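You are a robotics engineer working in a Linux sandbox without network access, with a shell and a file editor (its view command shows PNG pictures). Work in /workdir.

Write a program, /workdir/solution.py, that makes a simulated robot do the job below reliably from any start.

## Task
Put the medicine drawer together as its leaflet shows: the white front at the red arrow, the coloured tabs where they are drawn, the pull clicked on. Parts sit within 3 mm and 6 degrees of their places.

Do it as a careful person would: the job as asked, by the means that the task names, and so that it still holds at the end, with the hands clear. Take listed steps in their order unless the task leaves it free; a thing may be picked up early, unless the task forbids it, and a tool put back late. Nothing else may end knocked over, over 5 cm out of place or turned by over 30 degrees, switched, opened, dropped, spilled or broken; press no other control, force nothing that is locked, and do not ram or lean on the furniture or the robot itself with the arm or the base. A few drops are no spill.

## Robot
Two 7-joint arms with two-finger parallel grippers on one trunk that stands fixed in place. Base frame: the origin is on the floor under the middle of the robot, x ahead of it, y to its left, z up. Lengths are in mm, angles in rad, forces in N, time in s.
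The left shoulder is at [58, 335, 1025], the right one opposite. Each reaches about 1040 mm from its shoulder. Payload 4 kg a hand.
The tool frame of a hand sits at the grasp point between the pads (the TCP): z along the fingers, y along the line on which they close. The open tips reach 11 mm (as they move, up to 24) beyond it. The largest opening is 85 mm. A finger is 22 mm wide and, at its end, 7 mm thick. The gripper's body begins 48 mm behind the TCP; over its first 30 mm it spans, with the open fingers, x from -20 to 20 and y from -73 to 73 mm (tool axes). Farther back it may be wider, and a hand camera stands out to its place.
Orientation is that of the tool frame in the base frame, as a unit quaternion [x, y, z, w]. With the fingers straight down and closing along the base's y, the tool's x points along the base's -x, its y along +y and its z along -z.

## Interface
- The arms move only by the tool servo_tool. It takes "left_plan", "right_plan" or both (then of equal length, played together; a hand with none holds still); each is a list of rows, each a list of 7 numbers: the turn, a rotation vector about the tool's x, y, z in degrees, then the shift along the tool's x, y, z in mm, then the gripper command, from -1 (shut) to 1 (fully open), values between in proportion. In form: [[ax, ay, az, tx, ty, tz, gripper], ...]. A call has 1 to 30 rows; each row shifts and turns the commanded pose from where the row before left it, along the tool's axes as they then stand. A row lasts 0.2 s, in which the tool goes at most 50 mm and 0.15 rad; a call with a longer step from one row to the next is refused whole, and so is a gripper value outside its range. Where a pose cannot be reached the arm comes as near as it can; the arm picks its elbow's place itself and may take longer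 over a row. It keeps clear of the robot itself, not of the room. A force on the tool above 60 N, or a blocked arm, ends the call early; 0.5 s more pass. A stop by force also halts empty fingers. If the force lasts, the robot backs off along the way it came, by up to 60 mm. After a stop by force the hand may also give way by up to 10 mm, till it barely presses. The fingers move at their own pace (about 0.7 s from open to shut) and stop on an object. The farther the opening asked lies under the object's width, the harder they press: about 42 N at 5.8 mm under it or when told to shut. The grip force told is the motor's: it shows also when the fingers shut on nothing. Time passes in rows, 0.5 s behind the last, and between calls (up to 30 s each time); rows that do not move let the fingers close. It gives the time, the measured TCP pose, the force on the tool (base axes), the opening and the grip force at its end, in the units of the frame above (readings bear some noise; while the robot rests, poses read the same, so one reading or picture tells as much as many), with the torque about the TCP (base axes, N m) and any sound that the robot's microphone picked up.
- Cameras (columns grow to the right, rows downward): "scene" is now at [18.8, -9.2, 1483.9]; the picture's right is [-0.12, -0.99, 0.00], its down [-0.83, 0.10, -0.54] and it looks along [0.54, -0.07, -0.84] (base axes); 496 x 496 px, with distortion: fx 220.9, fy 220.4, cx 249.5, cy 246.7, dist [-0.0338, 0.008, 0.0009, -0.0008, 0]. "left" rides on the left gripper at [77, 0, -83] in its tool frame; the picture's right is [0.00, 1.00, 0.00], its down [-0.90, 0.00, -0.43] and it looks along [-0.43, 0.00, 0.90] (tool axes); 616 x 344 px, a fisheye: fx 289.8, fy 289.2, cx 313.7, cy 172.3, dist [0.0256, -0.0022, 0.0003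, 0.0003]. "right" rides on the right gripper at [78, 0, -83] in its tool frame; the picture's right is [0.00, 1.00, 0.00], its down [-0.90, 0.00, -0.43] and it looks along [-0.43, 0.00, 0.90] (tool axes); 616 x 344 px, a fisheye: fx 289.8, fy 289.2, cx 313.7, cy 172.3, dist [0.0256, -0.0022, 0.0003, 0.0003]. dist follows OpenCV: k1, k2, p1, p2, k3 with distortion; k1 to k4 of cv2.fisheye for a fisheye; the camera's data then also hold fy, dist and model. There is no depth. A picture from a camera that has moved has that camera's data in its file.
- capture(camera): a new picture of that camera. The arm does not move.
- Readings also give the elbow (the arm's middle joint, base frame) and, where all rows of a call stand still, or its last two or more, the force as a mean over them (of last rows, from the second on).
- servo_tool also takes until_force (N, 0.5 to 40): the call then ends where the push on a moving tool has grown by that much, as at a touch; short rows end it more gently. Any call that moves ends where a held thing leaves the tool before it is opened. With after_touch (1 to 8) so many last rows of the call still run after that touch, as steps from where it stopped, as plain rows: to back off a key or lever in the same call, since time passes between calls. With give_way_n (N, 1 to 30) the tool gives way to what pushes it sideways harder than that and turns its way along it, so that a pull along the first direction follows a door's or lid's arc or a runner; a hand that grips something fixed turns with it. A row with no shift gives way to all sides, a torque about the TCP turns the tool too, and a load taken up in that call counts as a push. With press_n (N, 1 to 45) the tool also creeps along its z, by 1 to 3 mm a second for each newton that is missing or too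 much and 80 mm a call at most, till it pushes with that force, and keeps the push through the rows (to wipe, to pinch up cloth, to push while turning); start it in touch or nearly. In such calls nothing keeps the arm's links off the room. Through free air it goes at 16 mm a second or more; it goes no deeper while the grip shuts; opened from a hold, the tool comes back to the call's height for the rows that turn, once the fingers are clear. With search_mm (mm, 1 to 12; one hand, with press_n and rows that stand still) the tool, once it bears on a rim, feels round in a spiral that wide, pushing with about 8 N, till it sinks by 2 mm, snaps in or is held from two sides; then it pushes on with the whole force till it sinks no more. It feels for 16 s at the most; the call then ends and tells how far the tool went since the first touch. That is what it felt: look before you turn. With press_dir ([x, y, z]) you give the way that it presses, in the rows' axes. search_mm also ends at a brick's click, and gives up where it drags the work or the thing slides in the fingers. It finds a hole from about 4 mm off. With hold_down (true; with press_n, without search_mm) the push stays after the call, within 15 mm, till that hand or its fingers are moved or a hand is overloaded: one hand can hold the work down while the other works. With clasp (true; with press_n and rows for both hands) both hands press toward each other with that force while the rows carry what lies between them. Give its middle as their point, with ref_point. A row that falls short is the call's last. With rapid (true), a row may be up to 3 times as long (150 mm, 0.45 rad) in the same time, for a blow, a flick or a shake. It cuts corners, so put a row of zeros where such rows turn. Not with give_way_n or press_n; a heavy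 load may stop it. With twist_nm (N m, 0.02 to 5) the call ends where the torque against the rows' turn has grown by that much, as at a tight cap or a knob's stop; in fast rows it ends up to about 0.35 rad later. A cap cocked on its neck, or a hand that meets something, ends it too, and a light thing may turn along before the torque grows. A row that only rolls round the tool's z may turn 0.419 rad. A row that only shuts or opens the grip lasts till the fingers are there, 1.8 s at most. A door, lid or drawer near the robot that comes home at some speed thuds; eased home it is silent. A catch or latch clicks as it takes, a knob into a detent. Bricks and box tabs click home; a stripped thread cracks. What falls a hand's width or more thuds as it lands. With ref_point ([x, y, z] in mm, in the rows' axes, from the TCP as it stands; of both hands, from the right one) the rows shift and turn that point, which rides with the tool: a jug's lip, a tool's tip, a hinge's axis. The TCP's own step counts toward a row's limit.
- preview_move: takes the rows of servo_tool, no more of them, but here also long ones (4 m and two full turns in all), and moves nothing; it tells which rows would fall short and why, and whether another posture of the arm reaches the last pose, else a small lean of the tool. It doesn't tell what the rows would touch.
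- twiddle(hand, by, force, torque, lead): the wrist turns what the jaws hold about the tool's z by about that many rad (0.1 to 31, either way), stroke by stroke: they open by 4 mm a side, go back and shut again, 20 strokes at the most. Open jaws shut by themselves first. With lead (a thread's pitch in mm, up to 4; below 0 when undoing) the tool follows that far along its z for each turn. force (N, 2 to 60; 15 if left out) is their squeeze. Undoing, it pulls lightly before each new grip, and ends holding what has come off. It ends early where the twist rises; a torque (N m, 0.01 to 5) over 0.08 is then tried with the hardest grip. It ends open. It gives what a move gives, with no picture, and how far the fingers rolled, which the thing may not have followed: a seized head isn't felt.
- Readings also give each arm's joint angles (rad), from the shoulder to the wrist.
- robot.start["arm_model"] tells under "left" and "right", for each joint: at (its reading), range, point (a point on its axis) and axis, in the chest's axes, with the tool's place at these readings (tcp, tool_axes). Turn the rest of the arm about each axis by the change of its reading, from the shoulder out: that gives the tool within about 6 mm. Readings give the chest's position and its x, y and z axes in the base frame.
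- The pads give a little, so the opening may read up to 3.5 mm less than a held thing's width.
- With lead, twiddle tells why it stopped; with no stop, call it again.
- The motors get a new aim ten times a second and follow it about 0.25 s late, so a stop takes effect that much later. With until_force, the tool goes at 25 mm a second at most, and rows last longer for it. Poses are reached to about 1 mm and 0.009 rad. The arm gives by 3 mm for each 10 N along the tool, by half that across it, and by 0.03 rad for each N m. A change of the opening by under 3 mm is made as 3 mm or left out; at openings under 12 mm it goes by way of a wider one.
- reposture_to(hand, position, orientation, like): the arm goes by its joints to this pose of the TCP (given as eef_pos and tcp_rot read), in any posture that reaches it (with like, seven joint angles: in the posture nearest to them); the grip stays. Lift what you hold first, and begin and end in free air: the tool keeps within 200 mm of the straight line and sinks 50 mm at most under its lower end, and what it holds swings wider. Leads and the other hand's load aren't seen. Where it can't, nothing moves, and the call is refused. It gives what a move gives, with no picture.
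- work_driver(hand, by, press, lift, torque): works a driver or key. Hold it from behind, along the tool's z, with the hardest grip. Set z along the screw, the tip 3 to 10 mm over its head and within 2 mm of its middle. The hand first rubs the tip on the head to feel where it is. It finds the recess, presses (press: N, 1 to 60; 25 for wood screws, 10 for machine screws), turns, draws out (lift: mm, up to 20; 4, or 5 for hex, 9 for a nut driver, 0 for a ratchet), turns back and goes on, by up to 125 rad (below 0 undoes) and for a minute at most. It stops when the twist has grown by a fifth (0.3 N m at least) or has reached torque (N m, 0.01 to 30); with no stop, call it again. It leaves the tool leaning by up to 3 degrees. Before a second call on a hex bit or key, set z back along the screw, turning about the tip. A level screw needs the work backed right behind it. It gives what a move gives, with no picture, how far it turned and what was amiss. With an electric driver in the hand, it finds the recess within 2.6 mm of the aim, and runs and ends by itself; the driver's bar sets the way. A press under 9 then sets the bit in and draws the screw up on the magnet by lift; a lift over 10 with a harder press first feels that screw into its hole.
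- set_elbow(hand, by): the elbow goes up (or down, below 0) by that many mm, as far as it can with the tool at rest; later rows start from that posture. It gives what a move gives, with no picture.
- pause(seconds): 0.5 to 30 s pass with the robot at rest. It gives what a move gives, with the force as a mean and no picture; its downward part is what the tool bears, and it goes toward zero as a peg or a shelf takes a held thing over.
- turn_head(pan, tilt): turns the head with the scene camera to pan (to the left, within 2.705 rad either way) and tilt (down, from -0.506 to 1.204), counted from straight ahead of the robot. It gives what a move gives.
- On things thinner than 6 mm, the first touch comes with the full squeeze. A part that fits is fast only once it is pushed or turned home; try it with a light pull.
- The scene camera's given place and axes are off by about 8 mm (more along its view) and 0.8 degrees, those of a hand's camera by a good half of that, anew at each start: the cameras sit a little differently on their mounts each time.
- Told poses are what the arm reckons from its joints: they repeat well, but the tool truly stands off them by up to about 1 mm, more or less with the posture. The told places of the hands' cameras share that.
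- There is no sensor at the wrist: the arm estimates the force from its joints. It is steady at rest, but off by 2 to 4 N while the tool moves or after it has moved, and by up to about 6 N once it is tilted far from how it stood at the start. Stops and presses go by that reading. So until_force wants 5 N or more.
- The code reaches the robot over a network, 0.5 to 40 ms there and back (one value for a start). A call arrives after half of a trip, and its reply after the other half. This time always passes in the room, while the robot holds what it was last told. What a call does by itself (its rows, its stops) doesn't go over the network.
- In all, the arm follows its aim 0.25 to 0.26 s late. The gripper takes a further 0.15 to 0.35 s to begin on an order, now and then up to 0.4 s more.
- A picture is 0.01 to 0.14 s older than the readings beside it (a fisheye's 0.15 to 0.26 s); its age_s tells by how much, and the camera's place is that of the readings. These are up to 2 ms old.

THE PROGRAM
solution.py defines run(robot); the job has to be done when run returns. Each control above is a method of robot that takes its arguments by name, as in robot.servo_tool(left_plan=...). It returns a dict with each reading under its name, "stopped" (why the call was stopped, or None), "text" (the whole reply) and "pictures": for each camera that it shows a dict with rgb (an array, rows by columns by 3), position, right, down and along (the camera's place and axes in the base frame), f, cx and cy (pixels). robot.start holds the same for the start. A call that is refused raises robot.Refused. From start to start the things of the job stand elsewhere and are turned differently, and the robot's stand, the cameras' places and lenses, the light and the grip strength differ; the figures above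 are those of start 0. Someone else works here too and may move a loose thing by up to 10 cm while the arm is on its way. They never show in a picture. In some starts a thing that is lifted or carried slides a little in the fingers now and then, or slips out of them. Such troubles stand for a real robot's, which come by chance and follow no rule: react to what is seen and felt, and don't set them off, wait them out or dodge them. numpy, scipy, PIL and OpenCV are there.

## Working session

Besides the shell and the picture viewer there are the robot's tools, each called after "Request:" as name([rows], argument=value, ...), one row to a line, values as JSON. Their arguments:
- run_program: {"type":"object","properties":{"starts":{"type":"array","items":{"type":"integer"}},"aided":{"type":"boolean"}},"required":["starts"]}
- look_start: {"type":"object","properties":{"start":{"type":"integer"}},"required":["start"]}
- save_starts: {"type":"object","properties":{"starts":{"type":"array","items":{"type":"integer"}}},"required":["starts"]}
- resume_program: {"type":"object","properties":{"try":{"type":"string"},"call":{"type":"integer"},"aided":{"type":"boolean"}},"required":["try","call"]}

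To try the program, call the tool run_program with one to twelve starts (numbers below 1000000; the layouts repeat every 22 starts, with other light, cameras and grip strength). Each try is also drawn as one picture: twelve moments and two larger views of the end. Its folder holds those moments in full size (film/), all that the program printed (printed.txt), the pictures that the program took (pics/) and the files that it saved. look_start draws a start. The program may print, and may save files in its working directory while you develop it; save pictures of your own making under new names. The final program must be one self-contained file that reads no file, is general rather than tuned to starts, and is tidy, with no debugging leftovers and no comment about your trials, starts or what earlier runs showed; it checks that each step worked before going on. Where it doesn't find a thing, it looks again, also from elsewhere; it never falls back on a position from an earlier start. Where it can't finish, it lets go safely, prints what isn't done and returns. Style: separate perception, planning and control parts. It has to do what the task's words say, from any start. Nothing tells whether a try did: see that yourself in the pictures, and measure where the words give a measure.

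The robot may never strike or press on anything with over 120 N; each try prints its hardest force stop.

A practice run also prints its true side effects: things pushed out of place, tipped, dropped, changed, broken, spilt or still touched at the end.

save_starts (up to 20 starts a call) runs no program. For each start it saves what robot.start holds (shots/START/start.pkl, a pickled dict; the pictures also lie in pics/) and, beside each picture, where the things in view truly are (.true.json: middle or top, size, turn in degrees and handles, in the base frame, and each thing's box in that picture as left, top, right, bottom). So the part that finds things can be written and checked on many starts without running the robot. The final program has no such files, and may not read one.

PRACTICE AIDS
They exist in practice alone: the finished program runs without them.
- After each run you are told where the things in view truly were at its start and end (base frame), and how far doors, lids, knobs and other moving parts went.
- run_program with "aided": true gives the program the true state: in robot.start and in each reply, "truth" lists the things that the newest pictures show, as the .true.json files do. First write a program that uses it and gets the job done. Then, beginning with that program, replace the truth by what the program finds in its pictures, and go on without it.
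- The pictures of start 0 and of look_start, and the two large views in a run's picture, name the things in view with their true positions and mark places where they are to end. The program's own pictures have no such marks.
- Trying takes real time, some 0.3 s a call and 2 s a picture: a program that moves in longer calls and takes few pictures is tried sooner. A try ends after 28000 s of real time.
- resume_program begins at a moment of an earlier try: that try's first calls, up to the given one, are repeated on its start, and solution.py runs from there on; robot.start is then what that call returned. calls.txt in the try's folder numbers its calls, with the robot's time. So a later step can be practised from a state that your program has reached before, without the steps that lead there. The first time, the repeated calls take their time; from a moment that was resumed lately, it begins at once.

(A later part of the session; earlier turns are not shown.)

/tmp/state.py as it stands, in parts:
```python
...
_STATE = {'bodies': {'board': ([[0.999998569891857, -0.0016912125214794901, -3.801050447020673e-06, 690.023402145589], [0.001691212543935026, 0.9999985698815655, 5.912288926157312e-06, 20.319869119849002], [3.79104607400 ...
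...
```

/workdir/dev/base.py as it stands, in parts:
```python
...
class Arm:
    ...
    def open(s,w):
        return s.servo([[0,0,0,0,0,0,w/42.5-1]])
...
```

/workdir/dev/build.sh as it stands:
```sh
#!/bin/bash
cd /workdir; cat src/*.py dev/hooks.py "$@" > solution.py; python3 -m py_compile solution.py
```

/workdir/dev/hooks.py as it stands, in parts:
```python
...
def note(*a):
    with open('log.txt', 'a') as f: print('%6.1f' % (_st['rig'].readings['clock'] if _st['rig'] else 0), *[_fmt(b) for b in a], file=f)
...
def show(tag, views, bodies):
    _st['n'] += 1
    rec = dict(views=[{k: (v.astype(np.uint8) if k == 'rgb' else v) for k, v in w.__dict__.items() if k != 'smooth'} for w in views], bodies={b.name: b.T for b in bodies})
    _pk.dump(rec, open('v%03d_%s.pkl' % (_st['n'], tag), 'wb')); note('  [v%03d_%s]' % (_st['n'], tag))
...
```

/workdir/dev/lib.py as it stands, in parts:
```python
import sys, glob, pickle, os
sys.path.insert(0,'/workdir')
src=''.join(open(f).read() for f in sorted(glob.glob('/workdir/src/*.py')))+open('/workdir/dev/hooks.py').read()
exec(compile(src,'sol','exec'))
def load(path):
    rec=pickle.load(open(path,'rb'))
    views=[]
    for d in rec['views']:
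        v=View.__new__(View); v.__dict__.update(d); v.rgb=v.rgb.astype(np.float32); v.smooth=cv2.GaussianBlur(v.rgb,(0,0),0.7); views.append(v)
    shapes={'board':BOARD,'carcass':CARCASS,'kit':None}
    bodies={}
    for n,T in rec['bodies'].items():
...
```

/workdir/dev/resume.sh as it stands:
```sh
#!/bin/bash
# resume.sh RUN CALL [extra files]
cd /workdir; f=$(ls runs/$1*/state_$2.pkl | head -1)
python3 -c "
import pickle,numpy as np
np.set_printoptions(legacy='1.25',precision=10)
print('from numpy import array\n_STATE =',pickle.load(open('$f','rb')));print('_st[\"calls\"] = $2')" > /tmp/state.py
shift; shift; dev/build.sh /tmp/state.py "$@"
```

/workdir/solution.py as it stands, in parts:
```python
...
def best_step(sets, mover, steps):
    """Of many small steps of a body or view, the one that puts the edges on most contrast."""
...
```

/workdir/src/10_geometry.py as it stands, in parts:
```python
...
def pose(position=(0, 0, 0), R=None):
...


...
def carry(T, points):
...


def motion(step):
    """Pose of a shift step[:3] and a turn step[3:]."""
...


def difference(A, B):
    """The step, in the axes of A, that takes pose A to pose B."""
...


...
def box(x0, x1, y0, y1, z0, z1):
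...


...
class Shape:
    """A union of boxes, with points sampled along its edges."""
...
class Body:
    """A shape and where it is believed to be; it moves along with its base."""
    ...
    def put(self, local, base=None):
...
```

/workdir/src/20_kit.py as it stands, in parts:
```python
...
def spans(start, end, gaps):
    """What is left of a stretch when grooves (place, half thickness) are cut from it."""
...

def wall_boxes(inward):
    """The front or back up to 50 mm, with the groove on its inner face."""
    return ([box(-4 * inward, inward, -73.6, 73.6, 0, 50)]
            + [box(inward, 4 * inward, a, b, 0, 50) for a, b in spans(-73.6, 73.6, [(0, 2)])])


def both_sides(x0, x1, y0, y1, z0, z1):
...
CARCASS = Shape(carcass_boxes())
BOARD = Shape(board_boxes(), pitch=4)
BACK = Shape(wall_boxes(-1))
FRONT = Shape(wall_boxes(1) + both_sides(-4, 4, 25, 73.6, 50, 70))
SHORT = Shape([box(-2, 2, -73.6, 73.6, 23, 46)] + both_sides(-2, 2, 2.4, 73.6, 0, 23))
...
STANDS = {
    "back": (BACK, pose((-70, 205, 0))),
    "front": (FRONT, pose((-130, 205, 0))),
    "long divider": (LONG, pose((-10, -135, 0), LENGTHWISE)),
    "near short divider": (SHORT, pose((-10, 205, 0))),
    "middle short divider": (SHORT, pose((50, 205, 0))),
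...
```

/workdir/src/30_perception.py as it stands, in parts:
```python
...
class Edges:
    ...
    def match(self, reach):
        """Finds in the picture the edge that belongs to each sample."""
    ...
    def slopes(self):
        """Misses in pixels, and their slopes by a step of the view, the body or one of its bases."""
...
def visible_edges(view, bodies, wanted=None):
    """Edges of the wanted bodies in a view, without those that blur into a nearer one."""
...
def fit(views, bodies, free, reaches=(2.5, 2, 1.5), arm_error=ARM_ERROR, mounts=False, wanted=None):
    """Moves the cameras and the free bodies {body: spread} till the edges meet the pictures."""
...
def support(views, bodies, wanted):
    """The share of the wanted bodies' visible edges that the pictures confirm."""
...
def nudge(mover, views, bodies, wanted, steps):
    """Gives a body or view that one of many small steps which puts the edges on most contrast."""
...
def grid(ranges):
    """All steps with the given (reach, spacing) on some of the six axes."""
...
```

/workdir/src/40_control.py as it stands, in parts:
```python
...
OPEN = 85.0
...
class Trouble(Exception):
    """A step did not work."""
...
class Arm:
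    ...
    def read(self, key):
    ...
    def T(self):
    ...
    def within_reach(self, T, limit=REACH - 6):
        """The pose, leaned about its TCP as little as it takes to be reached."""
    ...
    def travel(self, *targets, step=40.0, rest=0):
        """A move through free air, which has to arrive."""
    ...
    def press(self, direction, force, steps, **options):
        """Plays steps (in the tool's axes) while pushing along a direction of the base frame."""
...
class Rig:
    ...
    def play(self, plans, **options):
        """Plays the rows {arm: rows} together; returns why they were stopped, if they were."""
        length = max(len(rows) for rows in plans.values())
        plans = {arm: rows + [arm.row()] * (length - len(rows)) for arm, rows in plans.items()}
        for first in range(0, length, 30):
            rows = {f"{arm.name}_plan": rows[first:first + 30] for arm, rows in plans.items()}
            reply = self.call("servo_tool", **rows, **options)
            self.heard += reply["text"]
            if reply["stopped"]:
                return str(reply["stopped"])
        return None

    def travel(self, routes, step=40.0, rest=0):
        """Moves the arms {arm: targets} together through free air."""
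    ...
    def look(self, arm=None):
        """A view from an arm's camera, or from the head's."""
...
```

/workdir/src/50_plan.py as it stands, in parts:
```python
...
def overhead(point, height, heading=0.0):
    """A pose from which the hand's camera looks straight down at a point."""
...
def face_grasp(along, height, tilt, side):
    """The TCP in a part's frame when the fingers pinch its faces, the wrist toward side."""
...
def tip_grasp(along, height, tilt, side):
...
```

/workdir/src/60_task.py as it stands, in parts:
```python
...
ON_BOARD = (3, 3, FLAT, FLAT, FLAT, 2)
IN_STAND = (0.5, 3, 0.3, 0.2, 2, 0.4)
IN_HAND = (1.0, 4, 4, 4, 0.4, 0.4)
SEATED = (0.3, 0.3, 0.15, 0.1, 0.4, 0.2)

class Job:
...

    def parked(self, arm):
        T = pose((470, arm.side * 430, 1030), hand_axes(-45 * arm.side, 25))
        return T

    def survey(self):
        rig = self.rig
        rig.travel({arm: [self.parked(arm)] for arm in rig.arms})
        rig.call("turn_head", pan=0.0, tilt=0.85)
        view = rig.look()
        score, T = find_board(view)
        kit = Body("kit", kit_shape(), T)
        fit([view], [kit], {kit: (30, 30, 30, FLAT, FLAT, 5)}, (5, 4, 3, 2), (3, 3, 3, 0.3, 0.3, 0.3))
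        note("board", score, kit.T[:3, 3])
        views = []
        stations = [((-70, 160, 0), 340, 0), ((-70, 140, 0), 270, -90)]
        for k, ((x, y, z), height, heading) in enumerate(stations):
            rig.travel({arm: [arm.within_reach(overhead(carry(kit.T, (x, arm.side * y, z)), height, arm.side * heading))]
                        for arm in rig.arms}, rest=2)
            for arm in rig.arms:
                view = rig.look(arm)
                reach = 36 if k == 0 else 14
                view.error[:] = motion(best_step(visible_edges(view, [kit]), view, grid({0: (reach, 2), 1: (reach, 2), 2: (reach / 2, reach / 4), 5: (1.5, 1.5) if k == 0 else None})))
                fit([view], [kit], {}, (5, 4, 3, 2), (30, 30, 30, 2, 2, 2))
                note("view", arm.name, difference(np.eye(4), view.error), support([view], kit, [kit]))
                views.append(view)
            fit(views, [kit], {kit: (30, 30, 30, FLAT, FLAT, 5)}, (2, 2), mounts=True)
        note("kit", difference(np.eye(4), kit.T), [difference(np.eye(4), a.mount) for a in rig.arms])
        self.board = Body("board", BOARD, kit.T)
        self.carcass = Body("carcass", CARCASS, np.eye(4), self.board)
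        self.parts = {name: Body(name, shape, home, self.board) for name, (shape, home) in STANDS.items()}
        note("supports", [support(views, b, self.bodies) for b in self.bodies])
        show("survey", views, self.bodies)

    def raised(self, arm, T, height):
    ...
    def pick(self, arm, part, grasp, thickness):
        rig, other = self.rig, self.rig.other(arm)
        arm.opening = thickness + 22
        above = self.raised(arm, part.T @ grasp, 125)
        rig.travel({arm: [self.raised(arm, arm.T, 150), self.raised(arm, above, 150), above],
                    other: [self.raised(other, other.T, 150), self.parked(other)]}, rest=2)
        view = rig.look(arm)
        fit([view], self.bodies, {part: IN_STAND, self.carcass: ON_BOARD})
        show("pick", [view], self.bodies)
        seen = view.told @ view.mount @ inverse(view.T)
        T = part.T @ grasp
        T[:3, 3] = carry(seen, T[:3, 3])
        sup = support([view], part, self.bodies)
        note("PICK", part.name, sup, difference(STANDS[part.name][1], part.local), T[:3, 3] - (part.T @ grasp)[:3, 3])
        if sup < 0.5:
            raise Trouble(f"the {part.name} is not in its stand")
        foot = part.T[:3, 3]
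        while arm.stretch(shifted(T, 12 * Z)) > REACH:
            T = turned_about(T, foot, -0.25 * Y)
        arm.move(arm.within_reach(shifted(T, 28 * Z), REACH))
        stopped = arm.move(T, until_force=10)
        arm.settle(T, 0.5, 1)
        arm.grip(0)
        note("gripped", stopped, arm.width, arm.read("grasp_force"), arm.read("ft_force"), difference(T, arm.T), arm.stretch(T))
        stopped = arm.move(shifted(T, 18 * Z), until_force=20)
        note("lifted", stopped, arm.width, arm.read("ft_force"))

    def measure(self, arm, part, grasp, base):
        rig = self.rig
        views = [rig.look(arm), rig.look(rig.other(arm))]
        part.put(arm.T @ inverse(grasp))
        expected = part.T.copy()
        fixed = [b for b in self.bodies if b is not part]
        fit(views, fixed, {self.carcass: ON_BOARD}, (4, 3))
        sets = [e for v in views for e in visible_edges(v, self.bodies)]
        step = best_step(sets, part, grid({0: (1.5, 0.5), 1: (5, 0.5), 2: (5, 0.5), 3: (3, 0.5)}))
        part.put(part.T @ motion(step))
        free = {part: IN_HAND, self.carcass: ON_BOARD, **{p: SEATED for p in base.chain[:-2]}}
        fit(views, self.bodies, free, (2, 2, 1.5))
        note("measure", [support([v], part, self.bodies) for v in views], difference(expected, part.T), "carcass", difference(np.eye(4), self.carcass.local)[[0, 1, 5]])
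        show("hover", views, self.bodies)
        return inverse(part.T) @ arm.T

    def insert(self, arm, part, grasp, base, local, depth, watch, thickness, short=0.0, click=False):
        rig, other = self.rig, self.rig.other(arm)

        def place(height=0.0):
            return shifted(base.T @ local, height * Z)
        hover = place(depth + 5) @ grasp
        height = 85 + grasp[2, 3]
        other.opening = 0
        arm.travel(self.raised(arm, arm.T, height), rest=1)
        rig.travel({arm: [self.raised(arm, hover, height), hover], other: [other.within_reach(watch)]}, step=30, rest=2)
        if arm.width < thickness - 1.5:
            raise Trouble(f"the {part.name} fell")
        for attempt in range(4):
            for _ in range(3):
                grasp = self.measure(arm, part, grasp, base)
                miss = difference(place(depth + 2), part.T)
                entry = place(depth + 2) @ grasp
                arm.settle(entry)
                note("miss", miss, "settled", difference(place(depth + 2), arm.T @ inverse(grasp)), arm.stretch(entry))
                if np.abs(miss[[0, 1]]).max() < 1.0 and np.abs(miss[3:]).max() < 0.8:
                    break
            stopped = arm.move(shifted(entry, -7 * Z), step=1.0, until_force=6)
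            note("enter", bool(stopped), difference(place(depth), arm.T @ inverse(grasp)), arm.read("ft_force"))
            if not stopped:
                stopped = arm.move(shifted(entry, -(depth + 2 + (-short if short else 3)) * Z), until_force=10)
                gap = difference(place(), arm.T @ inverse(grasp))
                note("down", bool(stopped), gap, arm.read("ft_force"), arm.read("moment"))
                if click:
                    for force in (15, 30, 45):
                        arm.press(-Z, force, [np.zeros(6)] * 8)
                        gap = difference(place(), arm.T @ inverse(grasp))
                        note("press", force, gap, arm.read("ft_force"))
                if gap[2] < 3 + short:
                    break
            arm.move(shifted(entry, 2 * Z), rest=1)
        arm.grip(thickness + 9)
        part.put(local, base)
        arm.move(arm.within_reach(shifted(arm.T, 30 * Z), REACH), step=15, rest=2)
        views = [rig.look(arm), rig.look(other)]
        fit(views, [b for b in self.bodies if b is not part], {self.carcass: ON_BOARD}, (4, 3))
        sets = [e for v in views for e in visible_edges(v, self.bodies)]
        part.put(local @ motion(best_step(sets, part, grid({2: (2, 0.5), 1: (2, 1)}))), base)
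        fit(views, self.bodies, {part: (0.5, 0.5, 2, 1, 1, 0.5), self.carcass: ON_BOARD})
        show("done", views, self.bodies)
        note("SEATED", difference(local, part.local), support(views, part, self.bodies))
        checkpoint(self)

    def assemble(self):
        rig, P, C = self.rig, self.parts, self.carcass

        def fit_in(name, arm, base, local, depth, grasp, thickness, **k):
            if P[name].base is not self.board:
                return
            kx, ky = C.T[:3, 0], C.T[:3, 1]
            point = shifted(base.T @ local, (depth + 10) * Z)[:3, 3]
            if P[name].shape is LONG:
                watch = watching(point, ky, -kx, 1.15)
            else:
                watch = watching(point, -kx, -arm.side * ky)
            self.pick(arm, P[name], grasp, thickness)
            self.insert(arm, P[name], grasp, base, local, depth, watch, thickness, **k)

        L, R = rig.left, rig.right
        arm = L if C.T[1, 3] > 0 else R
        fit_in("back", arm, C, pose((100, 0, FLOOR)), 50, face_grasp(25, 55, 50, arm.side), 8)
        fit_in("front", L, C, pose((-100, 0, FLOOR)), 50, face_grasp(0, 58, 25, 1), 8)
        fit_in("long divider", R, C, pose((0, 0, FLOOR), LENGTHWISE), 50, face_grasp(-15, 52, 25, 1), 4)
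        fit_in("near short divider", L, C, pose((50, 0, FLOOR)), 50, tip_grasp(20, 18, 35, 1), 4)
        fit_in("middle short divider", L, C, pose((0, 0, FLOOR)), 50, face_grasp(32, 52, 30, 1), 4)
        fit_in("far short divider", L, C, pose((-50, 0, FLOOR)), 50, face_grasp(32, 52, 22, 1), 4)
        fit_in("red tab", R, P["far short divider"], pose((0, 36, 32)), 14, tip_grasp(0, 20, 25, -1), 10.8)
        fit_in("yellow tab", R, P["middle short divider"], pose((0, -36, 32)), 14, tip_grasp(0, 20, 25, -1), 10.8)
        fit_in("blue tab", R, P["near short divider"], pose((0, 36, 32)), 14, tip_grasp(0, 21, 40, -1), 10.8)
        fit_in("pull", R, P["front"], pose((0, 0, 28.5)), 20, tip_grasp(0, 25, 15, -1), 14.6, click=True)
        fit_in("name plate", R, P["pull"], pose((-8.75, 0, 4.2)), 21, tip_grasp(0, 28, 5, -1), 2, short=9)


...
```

```bash
cd /workdir/dev && echo "fmt=_fmt" >> lib.py && sed -i 's/_fmt(/fmt(/g' t1.py && python3 t1.py
```

```text
v003 back [690.31 19.67 0.14] [0.88 0.80] [0.83 0.91] [0.62 -0.52 -0.01 0.01 0.01 -0.01] [0.45 0.47] 0.9s
v006 front [690.81 20.19 0.38] [0.75 0.70] [0.93 0.92] [0.11 0.02 0.04 0.18 0.03 0.01] [0.17 0.41] 0.6s
v009 long div [690.80 19.83 0.30] [0.83 0.80] [0.86 0.83] [-0.93 -0.33 -0.14 -0.01 -0.01 0.06] [0.48 0.18] 0.9s
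v012 near sho [691.14 19.54 0.35] [0.73 0.79] [0.61 0.89] [0.69 -1.17 -0.31 0.10 -0.00 -0.03] [0.44 0.41] 0.9s
v013 near sho [690.96 19.40 0.34] [0.71 0.79] [0.67 0.91] [0.48 -1.48 -0.35 0.06 0.04 -0.03] [0.31 0.20] 0.7s
v016 middle s [690.83 19.88 0.36] [0.75 0.81] [0.61 0.97] [0.21 -1.13 -0.24 0.32 -0.04 -0.04] [0.14 0.31] 0.7s
v017 middle s [690.85 19.81 0.42] [0.73 0.80] [0.55 0.91] [0.24 -1.47 -0.21 0.26 0.03 -0.04] [0.28 0.25] 0.9s
v018 middle s [690.71 19.93 0.42] [0.75 0.80] [0.61 0.90] [0.11 -1.29 -0.26 0.22 -0.01 -0.04] [0.28 0.37] 0.8s
v021 far shor [690.76 19.70 0.35] [0.73 0.84] [0.51 0.90] [0.51 -0.91 -0.42 0.22 -0.05 0.00] [0.18 0.20] 0.9s
v022 far shor [690.51 19.88 0.34] [0.73 0.82] [0.52 0.93] [0.16 -0.86 -0.21 0.21 -0.01 -0.03] [0.35 0.21] 0.7s
v025 red tab [691.04 20.12 0.33] [0.83 0.85] [0.80 0.83] [0.14 -1.23 -0.39 -0.36 -0.05 0.02] [0.57 0.28] 0.6s
v026 red tab [691.07 19.71 0.32] [0.82 0.86] [0.79 0.63] [0.32 -1.53 0.09 -0.07 -0.03 0.02] [0.69 0.29] 0.7s
v027 red tab [691.03 19.56 0.34] [0.82 0.84] [0.79 0.69] [0.01 -1.45 -0.36 -0.37 -0.04 0.00] [0.72 0.47] 0.6s
v030 yellow t [690.98 20.05 0.37] [0.78 0.84] [0.66 0.98] [-0.38 -1.34 0.32 -0.61 -0.07 0.03] [0.43 0.17] 0.7s
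v031 yellow t [691.10 19.63 0.34] [0.79 0.82] [0.96 0.95] [0.09 -1.34 -0.02 -0.97 0.01 0.01] [0.28 0.29] 0.8s
v034 blue tab [691.17 19.86 0.38] [0.77 0.77] [0.64 0.80] [0.13 -0.34 -0.15 -0.22 -0.03 0.01] [0.41 0.39] 0.7s
v035 blue tab [691.30 19.87 0.34] [0.79 0.78] [0.80 0.69] [0.45 -1.33 -0.36 0.02 -0.07 0.03] [1.12 0.36] 0.7s
v036 blue tab [691.20 19.45 0.30] [0.80 0.76] [0.82 0.73] [0.41 -1.22 -0.48 1.04 -0.08 0.03] [0.71 0.56] 0.8s
v039 pull [691.19 19.97 0.33] [0.83 0.85] [0.63 0.57] [0.49 -1.04 -0.26 0.35 0.11 0.10] [0.42 0.21] 1.3s
v040 pull [691.17 19.80 0.28] [0.82 0.83] [0.67 0.47] [0.62 -1.01 -0.63 0.64 -0.00 0.07] [0.42 0.35] 1.2s
v041 pull [691.20 19.95 0.31] [0.82 0.84] [0.70 0.53] [0.56 -0.89 -0.29 0.49 -0.02 0.03] [0.26 0.15] 1.0s
v042 pull [691.32 20.00 0.27] [0.81 0.84] [0.69 0.52] [0.58 -0.99 -0.17 0.62 -0.01 0.11] [0.50 0.18] 1.2s
v043 pull [691.34 19.94 0.28] [0.81 0.84] [0.68 0.52] [0.54 -1.10 -0.10 0.44 -0.03 0.08] [0.28 0.18] 1.1s
```

```bash
cd /workdir && python3 - <<'EOF'
p='src/60_task.py'; s=open(p).read()
s=s.replace('''                view.error[:] = motion(best_step(visible_edges(view, [kit]), view, grid({0: (reach, 2), 1: (reach, 2), 2: (reach / 2, reach / 4), 5: (1.5, 1.5) if k == 0 else None})))
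''','''                nudge(view, [view], [kit], [kit], grid({0: (reach, 2), 1: (reach, 2), 2: (reach / 2, reach / 4), 5: (1.5, 1.5) if k == 0 else None}))
''').replace("support([view], kit, [kit])","support([view], [kit], [kit])").replace("[support(views, b, self.bodies) for b in self.bodies]","[support(views, self.bodies, [b]) for b in self.bodies]")
s=s.replace('''    def parked(self, arm):''','''    def on(self, base):
        return [body for body in self.bodies if base in body.chain]

    def parked(self, arm):''')
s=s.replace('Body("carcass", CARCASS, np.eye(4), self.board)','Body("carcass", CARCASS, kit.T)')
s=s.replace('''        fit([view], self.bodies, {part: IN_STAND, self.carcass: ON_BOARD})
''','''        nudge(view, [view], self.bodies, self.on(self.board), SHAKE)
        fit([view], self.bodies, {part: IN_STAND}, wanted=self.on(self.board))
''').replace("sup = support([view], part, self.bodies)","sup = support([view], self.bodies, [part])")
s=s.replace('''SEATED = (0.3,''','''SHAKE = grid({0: (4, 0.5), 1: (4, 0.5), 2: (2, 1)})
SEATED = (0.3,''').replace("IN_HAND = (1.0, 4, 4, 4, 0.4, 0.4)","IN_HAND = (1.0, 2, 2, 2, 0.4, 0.4)")
a=s.index('        fixed = [b for b in self.bodies if b is not part]'); b=s.index('        show("hover"')
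s=s[:a]+'''        drawer = self.lock(views)
        nudge(part, views, self.bodies, [part], grid({0: (2, 0.5), 1: (8, 0.5), 2: (8, 0.5), 3: (6, 1)}))
        free = {**dict.fromkeys(drawer, SEATED), part: IN_HAND, self.carcass: ON_BOARD}
        fit(views, self.bodies, free, (2, 1.5), wanted=drawer + [part])
        note("measure", [support([v], self.bodies, [part]) for v in views], difference(expected, part.T), "carcass", [support([v], self.bodies, drawer) for v in views], difference(np.eye(4), self.carcass.T)[[0, 1, 5]])
'''+s[b:]
s=s.replace('''    def measure(self''','''    def lock(self, views):
        drawer = self.on(self.carcass)
        for view in views:
            nudge(view, [view], self.bodies, drawer, SHAKE)
        fit(views, self.bodies, {self.carcass: ON_BOARD}, wanted=drawer)
        return drawer

    def measure(self''')
a=s.index('        fit(views, [b for b in self.bodies if b is not part], {self.carcass'); b=s.index('        show("done"')
s=s[:a]+'''        drawer = self.lock(views)
        nudge(part, views, self.bodies, [part], grid({2: (3, 0.5), 1: (2, 1)}))
        fit(views, self.bodies, {part: (0.5, 0.5, 2, 1, 1, 0.5), self.carcass: ON_BOARD}, wanted=drawer)
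'''+s[b:]
s=s.replace("support(views, part, self.bodies)","support(views, self.bodies, [part])")
s=s.replace("if np.abs(miss[[0, 1]]).max() < 1.0 and np.abs(miss[3:]).max() < 0.8:","if np.abs(miss[[0, 1]]).max() < 2.0 and np.abs(miss[3:]).max() < 1.5:")
s=s.replace("tip_grasp(20, 18, 35, 1), 4)","face_grasp(32, 52, 35, 1), 4)")
open(p,'w').write(s)
EOF
cat > /tmp/fix.py <<'EOF'
for _n,(_l,_b) in list(_STATE['bodies'].items()):
    if _n=='carcass': _STATE['bodies'][_n]=(pose((691,20,751)).tolist(),None)
    if 'tab' in _n: _l[1][3]={'red tab':39,'yellow tab':-26,'blue tab':45}[_n]
EOF
dev/resume.sh 013 212 /tmp/fix.py
```

```text
(no output)
```

Request:
resume_program(try="013_start0", call=212)

```text
start 0: the program ran to its end; ended at 318 s after 34 calls; force stops 0; side effects: none; picture: runs/015_start0/film.png
truly, at the start (base frame, mm): drawer front middle [560.0, 225.0, 786.0], turned -90.0 degrees; drawer back middle [620.0, 225.0, 776.0], turned 90.0 degrees; long divider middle [680.0, -115.0, 774.0], turned 0.0 degrees; short divider middle [680.0, 225.0, 774.0], turned -90.0 degrees; red index tab middle [680.0, -180.0, 775.0], turned -90.0 degrees; short divider middle [800.0, 225.0, 774.0], turned -90.0 degrees; yellow index tab middle [740.0, -180.0, 775.0], turned -90.0 degrees; short divider middle [740.0, 225.0, 774.0], turned -90.0 degrees; blue index tab middle [800.0, -180.0, 775.0], turned -90.0 degrees; name plate middle [670.0, -248.0, 769.0], turned -90.0 degrees; teal pull middle [580.0, -205.0, 779.0], turned -90.0 degrees; plaster pack middle [565.0, 420.0, 748.0], turned -87.0 degrees; gauze pack middle [640.0, 415.0, 748.0], turned -94.0 degrees; ointment pack middle [715.0, 420.0, 748.0], turned -88.0 degrees
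truly, at the end (base frame, mm): drawer front middle [592.0, 19.0, 791.0], turned -90.0 degrees; drawer back middle [792.0, 20.0, 781.0], turned 90.0 degrees; long divider middle [692.0, 20.0, 779.0], turned 0.0 degrees; short divider middle [742.0, 20.0, 779.0], turned -90.0 degrees; red index tab middle [642.0, 59.0, 804.0], turned -89.0 degrees; short divider middle [642.0, 20.0, 779.0], turned -90.0 degrees; yellow index tab middle [692.0, -6.0, 804.0], turned -90.0 degrees; short divider middle [692.0, 20.0, 779.0], turned -90.0 degrees; blue index tab middle [742.0, 65.0, 804.0], turned -90.0 degrees; name plate middle [695.0, -228.0, 759.0], turned -75.0 degrees; teal pull middle [582.0, 19.0, 806.0], turned -90.0 degrees; medicine drawer carcass middle [692.0, 20.0, 778.0], turned -90.0 degrees; drawer parts board middle [680.0, 20.0, 760.0], turned -90.0 degrees; plaster pack middle [565.0, 420.0, 748.0], turned -87.0 degrees; gauze pack middle [640.0, 415.0, 748.0], turned -94.0 degrees; medicine drawer leaflet middle [964.0, 188.0, 873.0], turned -88.0 degrees
, base, local, depth, watch, thickness, **k)
    ~~~~~~~~~~~^^^^^^^^^^^^^^^^^^^^^^^^^^^^^^^^^^^^^^^^^^^^^^^^^^^^^^^^^^^^^^^^
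  File "solution.py", line 837, in insert
    raise Trouble(f"the {part.name} fell")
<run_path>.Trouble: the name plate fell
```

```bash
cd /workdir; cut -c1-250 runs/015_start0/log.txt | grep -v '\[v0'
```

```text
 271.0 PICK pull 0.55 [0.12 -0.39 -0.03 0.00 0.50 -0.08] [0.43 -0.07 0.58]
 276.0 gripped None 15.00 41.90 [-3.20 -0.20 0.70] [0.09 0.26 -0.73 0.33 -0.22 -0.08] 541.44
 277.2 lifted None 15.00 [0.60 0.10 -0.20]
 282.3 measure [0.60 0.50] [0.09 1.15 -1.19 1.52 0.21 0.10] carcass [0.86 0.86] [691.28 19.94 0.26]
 286.4 miss [0.39 2.33 2.27 1.67 0.21 -0.18] settled [-0.61 0.06 -0.74 -0.13 0.17 0.22] 609.66
 286.4 measure [0.63 0.51] [-0.11 0.11 1.08 -0.21 0.20 0.18] carcass [0.86 0.84] [691.20 19.44 0.24]
 290.4 miss [-0.57 0.69 0.37 -0.33 0.62 0.40] settled [0.26 0.30 0.03 0.16 -0.31 -0.11] 605.92
 292.5 enter False [0.35 -0.05 -4.97 0.17 0.18 -0.05] [-0.70 -0.60 1.10]
 293.8 down False [0.25 0.31 3.94 0.25 -0.07 -0.08] [-1.60 -1.60 9.80] [0.29 0.05 0.11]
 295.9 press 15 [0.79 0.71 3.74 0.24 -0.24 0.06] [-2.80 -2.50 15.10]
 298.0     > servo_tool heard: snap
 298.0 press 30 [1.46 0.96 3.05 0.32 -0.33 0.05] [-7.20 -5.70 30.70]
 300.1 press 45 [2.10 1.87 2.80 0.81 -0.50 0.12] [-12.50 -8.00 44.40]
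 303.6 SEATED [0.02 -0.01 2.39 -0.01 0.76 -0.27] 0.58
 303.6 checkpoint at call 238
 307.5 PICK name plate 0.95 [-0.09 -0.26 0.01 0.00 -0.03 0.10] [0.22 -0.25 0.14]
 311.7 gripped None 2.40 35.30 [1.30 -1.10 0.10] [-0.19 0.25 -0.31 -0.30 -0.14 -0.05] 618.52
 313.0 lifted None 2.40 [0.30 0.00 -0.10]
 314.2     > servo_tool stopped in row 3 (right hand): the held thing left the tool; the commanded pose is now the measured one
 317.8 885, in fit_in
    self.insert(arm, P[name], grasp, base, local, depth, watch, thickness, **k)
    ~~~~~~~~~~~^^^^^^^^^^^^^^^^^^^^^^^^^^^^^^^^^^^^^^^^^^^^^^^^^^^^^^^^^^^^^^^^
  File "solution.py", line 837, in insert
    raise Trouble(f"the {part.name} fell")
<run_path>.Trouble: the name plate fell
```

```bash
cd /workdir/dev && cat > dims3.py <<'EOF'
from lib import *
def calib(names,mk,p,recs,skip=lambda B,n:False):
  for it in range(6):
    b0=np.array(mk(p)); sh=Shape(b0,2)
    num={k:0 for k in p}; den={k:1e-3 for k in p}
    D={k:(np.array(mk({**p,k:p[k]+1e-3}))-b0)/1e-3 for k in p}
    for views,B in recs:
        for n in names: B[n].shape=sh
        bodies=list(B.values())
        for v in views:
            for e in visible_edges(v,bodies,[B[n] for n in names]):
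                e.match(5 if it<3 else 2); miss,sl=e.slopes(); g=sl[e.body][:,:3]; w=e.weights/(1+(miss/(2. if it<3 else .7))**2)
                on=((e.points[:,None]>=b0[:,0]-1e-6)&(e.points[:,None]<=b0[:,1]+1e-6)).all(2)
                bi=len(b0)-1-on[:,::-1].argmax(1)
                at=(np.abs(e.points[:,None,:]-b0[bi])<1e-6)&(e.directions[:,None,:]==0)
                for k in p:
                    J=((D[k][bi]*at).sum(1)*g).sum(1); num[k]+=-(w*J*miss).sum(); den[k]+=(w*J*J).sum()
    for k in p: p[k]+=num[k]/den[k]*0.9
  print(names[0],{k:(round(p[k],1),int(den[k])) for k in p})
recs=[load(f) for f in sorted(glob.glob('/workdir/runs/013*/v*'))[1:24]+sorted(glob.glob('/workdir/runs/012*/v*'))[4:]]
for views,B in recs:
    for v in views: fit([v],list(B.values()),{},(2,1.5))
calib(['front'],lambda p:[box(-4,1,-p['y'],p['y'],0,p['zn'])]+both_sides(1,4,2.4,p['y'],0,p['zn'])+both_sides(-4,4,p['yn'],p['y'],p['zn'],p['zt']),dict(y=73.6,zn=52,yn=25,zt=70),recs)
calib(['back'],lambda p:[box(-1,4,-p['y'],p['y'],0,p['zt'])]+both_sides(-4,-1,2.4,p['y'],0,p['zt']),dict(y=73.6,zt=50),recs)
calib([n for n in STANDS if 'short' in n],lambda p:[box(-2,2,-p['y'],p['y'],p['zs'],p['zt'])]+both_sides(-2,2,p['ys'],p['y'],0,p['zs']),dict(y=73.6,zs=23,ys=2.4,zt=46),recs)
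calib(['long divider'],lambda p:[box(-2,2,-p['y'],p['y'],0,p['zs'])]+both_sides(-2,2,p['g'],50-p['g'],p['zs'],p['zt'])+both_sides(-2,2,50+p['g'],p['y'],p['zs'],p['zt']),dict(y=98.6,zs=23,g=2.4,zt=46),recs)
def car(p):
    B=[box(-p['x'],p['x'],-p['yo'],p['yo'],0,p['zf'])]
    for s in (-1,1):
        B.append(box(-p['x'],p['x'],s*p['yg'],s*p['yo'],p['zf'],p['zr']))
        c=[-p['x'],-100-p['gw'],-100+p['gw'],-50-p['gs'],-50+p['gs'],-p['gs'],p['gs'],50-p['gs'],50+p['gs'],100-p['gw'],100+p['gw'],p['x']]
        B+=[box(c[i],c[i+1],s*p['yi'],s*p['yg'],p['zf'],p['zr']) for i in range(0,12,2)]
    return B
calib(['carcass'],car,dict(x=112,yo=79,yg=74,yi=70,zf=5,zr=55,gw=4.4,gs=2.4),recs)
EOF
python3 dims3.py
```

```text
front {'y': (73.4, 623), 'zn': (51.8, 262), 'yn': (25.1, 704), 'zt': (70.0, 951)}
back {'y': (73.6, 229), 'zt': (50.1, 2002)}
near short divider {'y': (73.5, 1029), 'zs': (23.6, 18), 'ys': (2.4, 386), 'zt': (45.9, 3346)}
long divider {'y': (98.6, 280), 'zs': (23.0, 29), 'g': (2.5, 881), 'zt': (45.9, 1268)}
carcass {'x': (111.9, 2433), 'yo': (79.0, 6167), 'yg': (74.1, 630), 'yi': (70.1, 11366), 'zf': (5.3, 471), 'zr': (54.9, 3625), 'gw': (4.6, 694), 'gs': (2.4, 4869)}
```

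```bash
cd /workdir && python3 - <<'EOF'
p='src/20_kit.py'; s=open(p).read()
s=s.replace('''def wall_boxes(inward):
    """The front or back up to 50 mm, with the groove on its inner face."""
    return ([box(-4 * inward, inward, -73.6, 73.6, 0, 50)]
            + [box(inward, 4 * inward, a, b, 0, 50) for a, b in spans(-73.6, 73.6, [(0, 2)])])''','''def wall_boxes(inward, height):
    """The front or back, with the groove on its inner face."""
    return ([box(-4 * inward, inward, -73.6, 73.6, 0, height)]
            + both_sides(inward, 4 * inward, 2.4, 73.6, 0, height))''')
s=s.replace("wall_boxes(-1))","wall_boxes(-1, 50))").replace("wall_boxes(1) + both_sides(-4, 4, 25, 73.6, 50, 70)","wall_boxes(1, 52) + both_sides(-4, 4, 25, 73.6, 52, 70)")
open(p,'w').write(s)
p='src/60_task.py'; s=open(p).read()
s=s.replace("pose((0, 0, 28.5)), 20,","pose((0, 0, 30.6)), 18,")
s=s.replace('''                        arm.press(-Z, force, [np.zeros(6)] * 8)
''','''                        if "snap" in rig.heard:
                            break
                        arm.press(-Z, force, [np.zeros(6)] * 8)
''').replace("(15, 30, 45)","(15, 25, 35, 45)")
s=s.replace('''        hover = place(depth + 5) @ grasp
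''','''        hover = place(depth + 5) @ grasp
        rig.heard = ""
''')
s=s.replace('''            self.pick(arm, P[name], grasp, thickness)
            self.insert(arm, P[name], grasp, base, local, depth, watch, thickness, **k)
''','''            if C not in base.chain:
                return
            try:
                self.pick(arm, P[name], grasp, thickness)
                self.insert(arm, P[name], grasp, base, local, depth, watch, thickness, **k)
            except Trouble as trouble:
                print(trouble)
                note("TROUBLE", trouble)
                P[name].put(pose((0, 0, 0)))
                for y, height, heading in ((160, 340, 0), (140, 270, -90)):
                    rig.left.opening = rig.right.opening = OPEN
                    rig.travel({a: [self.raised(a, a.T, 170), a.within_reach(overhead(carry(C.T, (-70, a.side * y, 0)), height, a.side * heading))]
                                for a in rig.arms}, rest=2)
                    show("lost", [rig.look(a) for a in rig.arms], self.bodies)
''')
s=s.replace('''        arm.travel(self.raised(arm, arm.T, height), rest=1)
''','''        note("carry from", arm.T[:3, 3], "to", hover[:3, 3])
        arm.travel(self.raised(arm, arm.T, height), rest=1)
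''')
open(p,'w').write(s)
p='src/40_control.py'; s=open(p).read()
s=s.replace('''            if reply["stopped"]:
''','''            if "left the tool" in str(reply["stopped"]):
                note("DROP at", [a.T[:3, 3] for a in plans])
                raise Trouble("the part slipped out of the fingers")
            if reply["stopped"]:
''')
open(p,'w').write(s)
EOF
dev/build.sh
```

```text
(no output)
```

Request:
run_program(starts=[2,3,5,6,7,8])

```text
start 2: the program ran to its end; ended at 246 s after 178 calls; force stops 0; side effects: none; picture: runs/016_start2/film.png
truly, at the start (base frame, mm): drawer front middle [560.0, 225.0, 786.0], turned -90.0 degrees; drawer back middle [620.0, 225.0, 776.0], turned 90.0 degrees; long divider middle [680.0, -115.0, 774.0], turned 0.0 degrees; short divider middle [680.0, 225.0, 774.0], turned -90.0 degrees; red index tab middle [680.0, -180.0, 775.0], turned -90.0 degrees; short divider middle [800.0, 225.0, 774.0], turned -90.0 degrees; yellow index tab middle [740.0, -180.0, 775.0], turned -90.0 degrees; short divider middle [740.0, 225.0, 774.0], turned -90.0 degrees; blue index tab middle [800.0, -180.0, 775.0], turned -90.0 degrees; name plate middle [670.0, -248.0, 769.0], turned -90.0 degrees; teal pull middle [580.0, -205.0, 779.0], turned -90.0 degrees; medicine drawer carcass middle [690.0, 20.0, 778.0], turned -90.0 degrees; drawer parts board middle [680.0, 20.0, 760.0], turned -90.0 degrees; folded green t-shirt middle [661.0, -425.0, 771.0], turned -89.0 degrees; plaster pack middle [565.0, 420.0, 748.0], turned -87.0 degrees; folded green t-shirt middle [660.0, -434.0, 750.0], turned -91.0 degrees
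truly, at the end (base frame, mm): drawer front middle [590.0, 18.0, 791.0], turned -90.0 degrees; drawer back middle [790.0, 19.0, 781.0], turned 90.0 degrees; long divider middle [690.0, 19.0, 779.0], turned 0.0 degrees; short divider middle [680.0, 231.0, 774.0], turned -90.0 degrees; red index tab middle [641.0, 55.0, 804.0], turned -90.0 degrees; short divider middle [640.0, 18.0, 779.0], turned -90.0 degrees; yellow index tab middle [690.0, -17.0, 804.0], turned -90.0 degrees; short divider middle [690.0, 19.0, 779.0], turned -90.0 degrees; blue index tab middle [800.0, -180.0, 775.0], turned -90.0 degrees; name plate middle [670.0, -248.0, 769.0], turned -90.0 degrees; teal pull middle [579.0, -205.0, 778.0], turned -90.0 degrees; medicine drawer carcass middle [690.0, 18.0, 778.0], turned -90.0 degrees; drawer parts board middle [680.0, 20.0, 760.0], turned -90.0 degrees; gauze pack middle [640.0, 415.0, 748.0], turned -94.0 degrees; plaster pack middle [565.0, 420.0, 748.0], turned -87.0 degrees; ointment pack middle [715.0, 420.0, 748.0], turned -88.0 degrees
the part slipped out of the fingers
the pull is not in its stand

start 3: the program ran to its end; ended at 308 s after 225 calls; force stops 0; side effects: none; picture: runs/016_start3/film.png
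truly, at the start (base frame, mm): drawer front middle [560.0, 225.0, 786.0], turned -90.0 degrees; drawer back middle [620.0, 225.0, 776.0], turned 90.0 degrees; long divider middle [680.0, -115.0, 774.0], turned 0.0 degrees; short divider middle [680.0, 225.0, 774.0], turned -90.0 degrees; red index tab middle [680.0, -180.0, 775.0], turned -90.0 degrees; short divider middle [800.0, 225.0, 774.0], turned -90.0 degrees; yellow index tab middle [740.0, -180.0, 775.0], turned -90.0 degrees; short divider middle [740.0, 225.0, 774.0], turned -90.0 degrees; blue index tab middle [800.0, -180.0, 775.0], turned -90.0 degrees; name plate middle [670.0, -248.0, 769.0], turned -90.0 degrees; teal pull middle [580.0, -205.0, 779.0], turned -90.0 degrees; folded green t-shirt middle [661.0, -425.0, 771.0], turned -89.0 degrees; medicine drawer carcass middle [690.0, 20.0, 778.0], turned -90.0 degrees; drawer parts board middle [680.0, 20.0, 760.0], turned -90.0 degrees; folded green t-shirt middle [660.0, -434.0, 750.0], turned -91.0 degrees
truly, at the end (base frame, mm): drawer front middle [591.0, 20.0, 791.0], turned -90.0 degrees; drawer back middle [791.0, 20.0, 781.0], turned 90.0 degrees; long divider middle [691.0, 20.0, 779.0], turned 0.0 degrees; short divider middle [741.0, 20.0, 779.0], turned -90.0 degrees; red index tab middle [641.0, 57.0, 804.0], turned -90.0 degrees; short divider middle [641.0, 20.0, 779.0], turned -90.0 degrees; yellow index tab middle [691.0, -16.0, 804.0], turned -90.0 degrees; short divider middle [691.0, 20.0, 779.0], turned -90.0 degrees; blue index tab middle [741.0, 56.0, 804.0], turned -90.0 degrees; name plate middle [554.0, 37.0, 775.0], turned -5.0 degrees; teal pull middle [581.0, 20.0, 806.0], turned -90.0 degrees; medicine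 drawer carcass middle [691.0, 20.0, 778.0], turned -90.0 degrees; drawer parts board middle [680.0, 20.0, 760.0], turned -90.0 degrees; gauze pack middle [640.0, 415.0, 748.0], turned -94.0 degrees; plaster pack middle [565.0, 420.0, 748.0], turned -87.0 degrees; ointment pack middle [715.0, 420.0, 748.0], turned -88.0 degrees
the right hand does not get to its place

start 5: the program ran to its end; ended at 272 s after 201 calls; force stops 0; side effects: none; picture: runs/016_start5/film.png
truly, at the start (base frame, mm): drawer front middle [560.0, 275.0, 786.0], turned -90.0 degrees; drawer back middle [620.0, 275.0, 776.0], turned 90.0 degrees; long divider middle [680.0, -65.0, 774.0], turned 0.0 degrees; short divider middle [680.0, 275.0, 774.0], turned -90.0 degrees; red index tab middle [680.0, -130.0, 775.0], turned -90.0 degrees; short divider middle [800.0, 275.0, 774.0], turned -90.0 degrees; yellow index tab middle [740.0, -130.0, 775.0], turned -90.0 degrees; short divider middle [740.0, 275.0, 774.0], turned -90.0 degrees; blue index tab middle [800.0, -130.0, 775.0], turned -90.0 degrees; name plate middle [670.0, -198.0, 769.0], turned -90.0 degrees; teal pull middle [561.0, -173.0, 771.0], turned -67.0 degrees; folded green t-shirt middle [661.0, -375.0, 771.0], turned -89.0 degrees; folded green t-shirt middle [660.0, -384.0, 750.0], turned -91.0 degrees; medicine drawer carcass middle [690.0, 70.0, 778.0], turned -90.0 degrees; drawer parts board middle [680.0, 70.0, 760.0], turned -90.0 degrees
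truly, at the end (base frame, mm): drawer front middle [590.0, 70.0, 791.0], turned -90.0 degrees; drawer back middle [790.0, 70.0, 781.0], turned 90.0 degrees; long divider middle [690.0, 70.0, 779.0], turned 0.0 degrees; short divider middle [740.0, 70.0, 779.0], turned -90.0 degrees; red index tab middle [641.0, 107.0, 804.0], turned -90.0 degrees; short divider middle [640.0, 70.0, 779.0], turned -90.0 degrees; yellow index tab middle [689.0, 34.0, 804.0], turned -90.0 degrees; short divider middle [690.0, 70.0, 779.0], turned -90.0 degrees; blue index tab middle [740.0, 106.0, 804.0], turned -90.0 degrees; name plate middle [670.0, -198.0, 769.0], turned -90.0 degrees; teal pull middle [561.0, -173.0, 771.0], turned -67.0 degrees; medicine drawer carcass middle [690.0, 70.0, 778.0], turned -90.0 degrees; drawer parts board middle [680.0, 70.0, 760.0], turned -90.0 degrees; gauze pack middle [640.0, 465.0, 748.0], turned -94.0 degrees; plaster pack middle [565.0, 470.0, 748.0], turned -87.0 degrees; ointment pack middle [715.0, 470.0, 748.0], turned -88.0 degrees
the pull is not in its stand

start 6: the program ran to its end; ended at 274 s after 206 calls; force stops 0; side effects: none; picture: runs/016_start6/film.png
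truly, at the start (base frame, mm): drawer front middle [560.0, 175.0, 786.0], turned -90.0 degrees; drawer back middle [620.0, 175.0, 776.0], turned 90.0 degrees; long divider middle [680.0, -165.0, 774.0], turned 0.0 degrees; short divider middle [680.0, 175.0, 774.0], turned -90.0 degrees; red index tab middle [680.0, -230.0, 775.0], turned -90.0 degrees; short divider middle [800.0, 175.0, 774.0], turned -90.0 degrees; yellow index tab middle [740.0, -230.0, 775.0], turned -90.0 degrees; short divider middle [740.0, 175.0, 774.0], turned -90.0 degrees; blue index tab middle [800.0, -230.0, 775.0], turned -90.0 degrees; name plate middle [670.0, -298.0, 769.0], turned -90.0 degrees; teal pull middle [576.0, -217.0, 775.0], turned -117.0 degrees; folded green t-shirt middle [661.0, -475.0, 771.0], turned -89.0 degrees; folded green t-shirt middle [660.0, -484.0, 750.0], turned -91.0 degrees; medicine drawer carcass middle [690.0, -30.0, 778.0], turned -90.0 degrees; plaster pack middle [565.0, 370.0, 748.0], turned -87.0 degrees; drawer parts board middle [680.0, -30.0, 760.0], turned -90.0 degrees
truly, at the end (base frame, mm): drawer front middle [591.0, -30.0, 791.0], turned -90.0 degrees; drawer back middle [791.0, -30.0, 781.0], turned 90.0 degrees; long divider middle [691.0, -30.0, 779.0], turned 0.0 degrees; short divider middle [741.0, -30.0, 779.0], turned -90.0 degrees; red index tab middle [641.0, 8.0, 804.0], turned -90.0 degrees; short divider middle [641.0, -29.0, 779.0], turned -90.0 degrees; yellow index tab middle [690.0, -65.0, 804.0], turned -90.0 degrees; short divider middle [690.0, -29.0, 779.0], turned -90.0 degrees; blue index tab middle [741.0, 8.0, 804.0], turned -90.0 degrees; name plate middle [670.0, -298.0, 769.0], turned -90.0 degrees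; teal pull middle [576.0, -217.0, 775.0], turned -117.0 degrees; medicine drawer carcass middle [691.0, -30.0, 778.0], turned -90.0 degrees; drawer parts board middle [680.0, -30.0, 760.0], turned -90.0 degrees; gauze pack middle [640.0, 365.0, 748.0], turned -94.0 degrees; plaster pack middle [565.0, 370.0, 748.0], turned -87.0 degrees; ointment pack middle [715.0, 370.0, 748.0], turned -88.0 degrees
the pull is not in its stand

start 7: the program ran to its end; ended at 258 s after 189 calls; force stops 0; side effects: none; picture: runs/016_start7/film.png
truly, at the start (base frame, mm): drawer front middle [560.0, 225.0, 786.0], turned -90.0 degrees; drawer back middle [620.0, 225.0, 776.0], turned 90.0 degrees; long divider middle [680.0, -115.0, 774.0], turned 0.0 degrees; short divider middle [680.0, 225.0, 774.0], turned -90.0 degrees; red index tab middle [680.0, -180.0, 775.0], turned -90.0 degrees; short divider middle [800.0, 225.0, 774.0], turned -90.0 degrees; yellow index tab middle [740.0, -180.0, 775.0], turned -90.0 degrees; short divider middle [740.0, 225.0, 774.0], turned -90.0 degrees; blue index tab middle [800.0, -180.0, 775.0], turned -90.0 degrees; name plate middle [670.0, -248.0, 769.0], turned -90.0 degrees; teal pull middle [580.0, -205.0, 779.0], turned -90.0 degrees; medicine drawer carcass middle [690.0, 20.0, 778.0], turned -90.0 degrees; drawer parts board middle [680.0, 20.0, 760.0], turned -90.0 degrees; folded green t-shirt middle [661.0, -425.0, 771.0], turned -89.0 degrees; folded green t-shirt middle [660.0, -434.0, 750.0], turned -91.0 degrees; plaster pack middle [565.0, 420.0, 748.0], turned -87.0 degrees
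truly, at the end (base frame, mm): drawer front middle [590.0, 20.0, 791.0], turned -90.0 degrees; drawer back middle [790.0, 20.0, 781.0], turned 90.0 degrees; long divider middle [690.0, 20.0, 779.0], turned 0.0 degrees; short divider middle [740.0, 20.0, 779.0], turned -90.0 degrees; red index tab middle [640.0, 57.0, 804.0], turned -91.0 degrees; short divider middle [640.0, 20.0, 779.0], turned -90.0 degrees; yellow index tab middle [690.0, -16.0, 804.0], turned -90.0 degrees; short divider middle [690.0, 19.0, 779.0], turned -90.0 degrees; blue index tab middle [740.0, 57.0, 804.0], turned -90.0 degrees; name plate middle [670.0, -248.0, 769.0], turned -90.0 degrees; teal pull middle [579.0, -205.0, 778.0], turned -90.0 degrees; medicine drawer carcass middle [690.0, 20.0, 778.0], turned -90.0 degrees; drawer parts board middle [680.0, 20.0, 760.0], turned -90.0 degrees; gauze pack middle [640.0, 415.0, 748.0], turned -94.0 degrees; plaster pack middle [565.0, 420.0, 748.0], turned -87.0 degrees; ointment pack middle [715.0, 420.0, 748.0], turned -88.0 degrees
the pull is not in its stand

start 8: the program ran to its end; ended at 236 s after 165 calls; force stops 0; side effects: none; picture: runs/016_start8/film.png
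truly, at the start (base frame, mm): drawer front middle [560.0, 225.0, 786.0], turned -90.0 degrees; drawer back middle [620.0, 225.0, 776.0], turned 90.0 degrees; long divider middle [680.0, -115.0, 774.0], turned 0.0 degrees; short divider middle [680.0, 225.0, 774.0], turned -90.0 degrees; red index tab middle [680.0, -180.0, 775.0], turned -90.0 degrees; short divider middle [800.0, 225.0, 774.0], turned -90.0 degrees; yellow index tab middle [740.0, -180.0, 775.0], turned -90.0 degrees; short divider middle [740.0, 225.0, 774.0], turned -90.0 degrees; blue index tab middle [800.0, -180.0, 775.0], turned -90.0 degrees; name plate middle [670.0, -248.0, 769.0], turned -90.0 degrees; teal pull middle [580.0, -205.0, 779.0], turned -90.0 degrees; folded green t-shirt middle [661.0, -425.0, 771.0], turned -89.0 degrees; folded green t-shirt middle [660.0, -434.0, 750.0], turned -91.0 degrees; medicine drawer carcass middle [690.0, 20.0, 778.0], turned -90.0 degrees; drawer parts board middle [680.0, 20.0, 760.0], turned -90.0 degrees
truly, at the end (base frame, mm): drawer front middle [591.0, 21.0, 791.0], turned -90.0 degrees; drawer back middle [791.0, 19.0, 781.0], turned 90.0 degrees; long divider middle [691.0, 20.0, 779.0], turned -1.0 degrees; short divider middle [715.0, 177.0, 760.0], turned -90.0 degrees; red index tab middle [641.0, 57.0, 804.0], turned -91.0 degrees; short divider middle [641.0, 21.0, 779.0], turned -90.0 degrees; yellow index tab middle [690.0, -16.0, 804.0], turned -90.0 degrees; short divider middle [690.0, 20.0, 779.0], turned -90.0 degrees; blue index tab middle [800.0, -180.0, 775.0], turned -90.0 degrees; name plate middle [670.0, -248.0, 769.0], turned -90.0 degrees; teal pull middle [579.0, -205.0, 778.0], turned -90.0 degrees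; medicine drawer carcass middle [691.0, 20.0, 778.0], turned -90.0 degrees; drawer parts board middle [680.0, 20.0, 760.0], turned -90.0 degrees; gauze pack middle [640.0, 415.0, 748.0], turned -94.0 degrees; plaster pack middle [565.0, 420.0, 748.0], turned -87.0 degrees; ointment pack middle [715.0, 420.0, 748.0], turned -88.0 degrees
the part slipped out of the fingers
the pull is not in its stand
```

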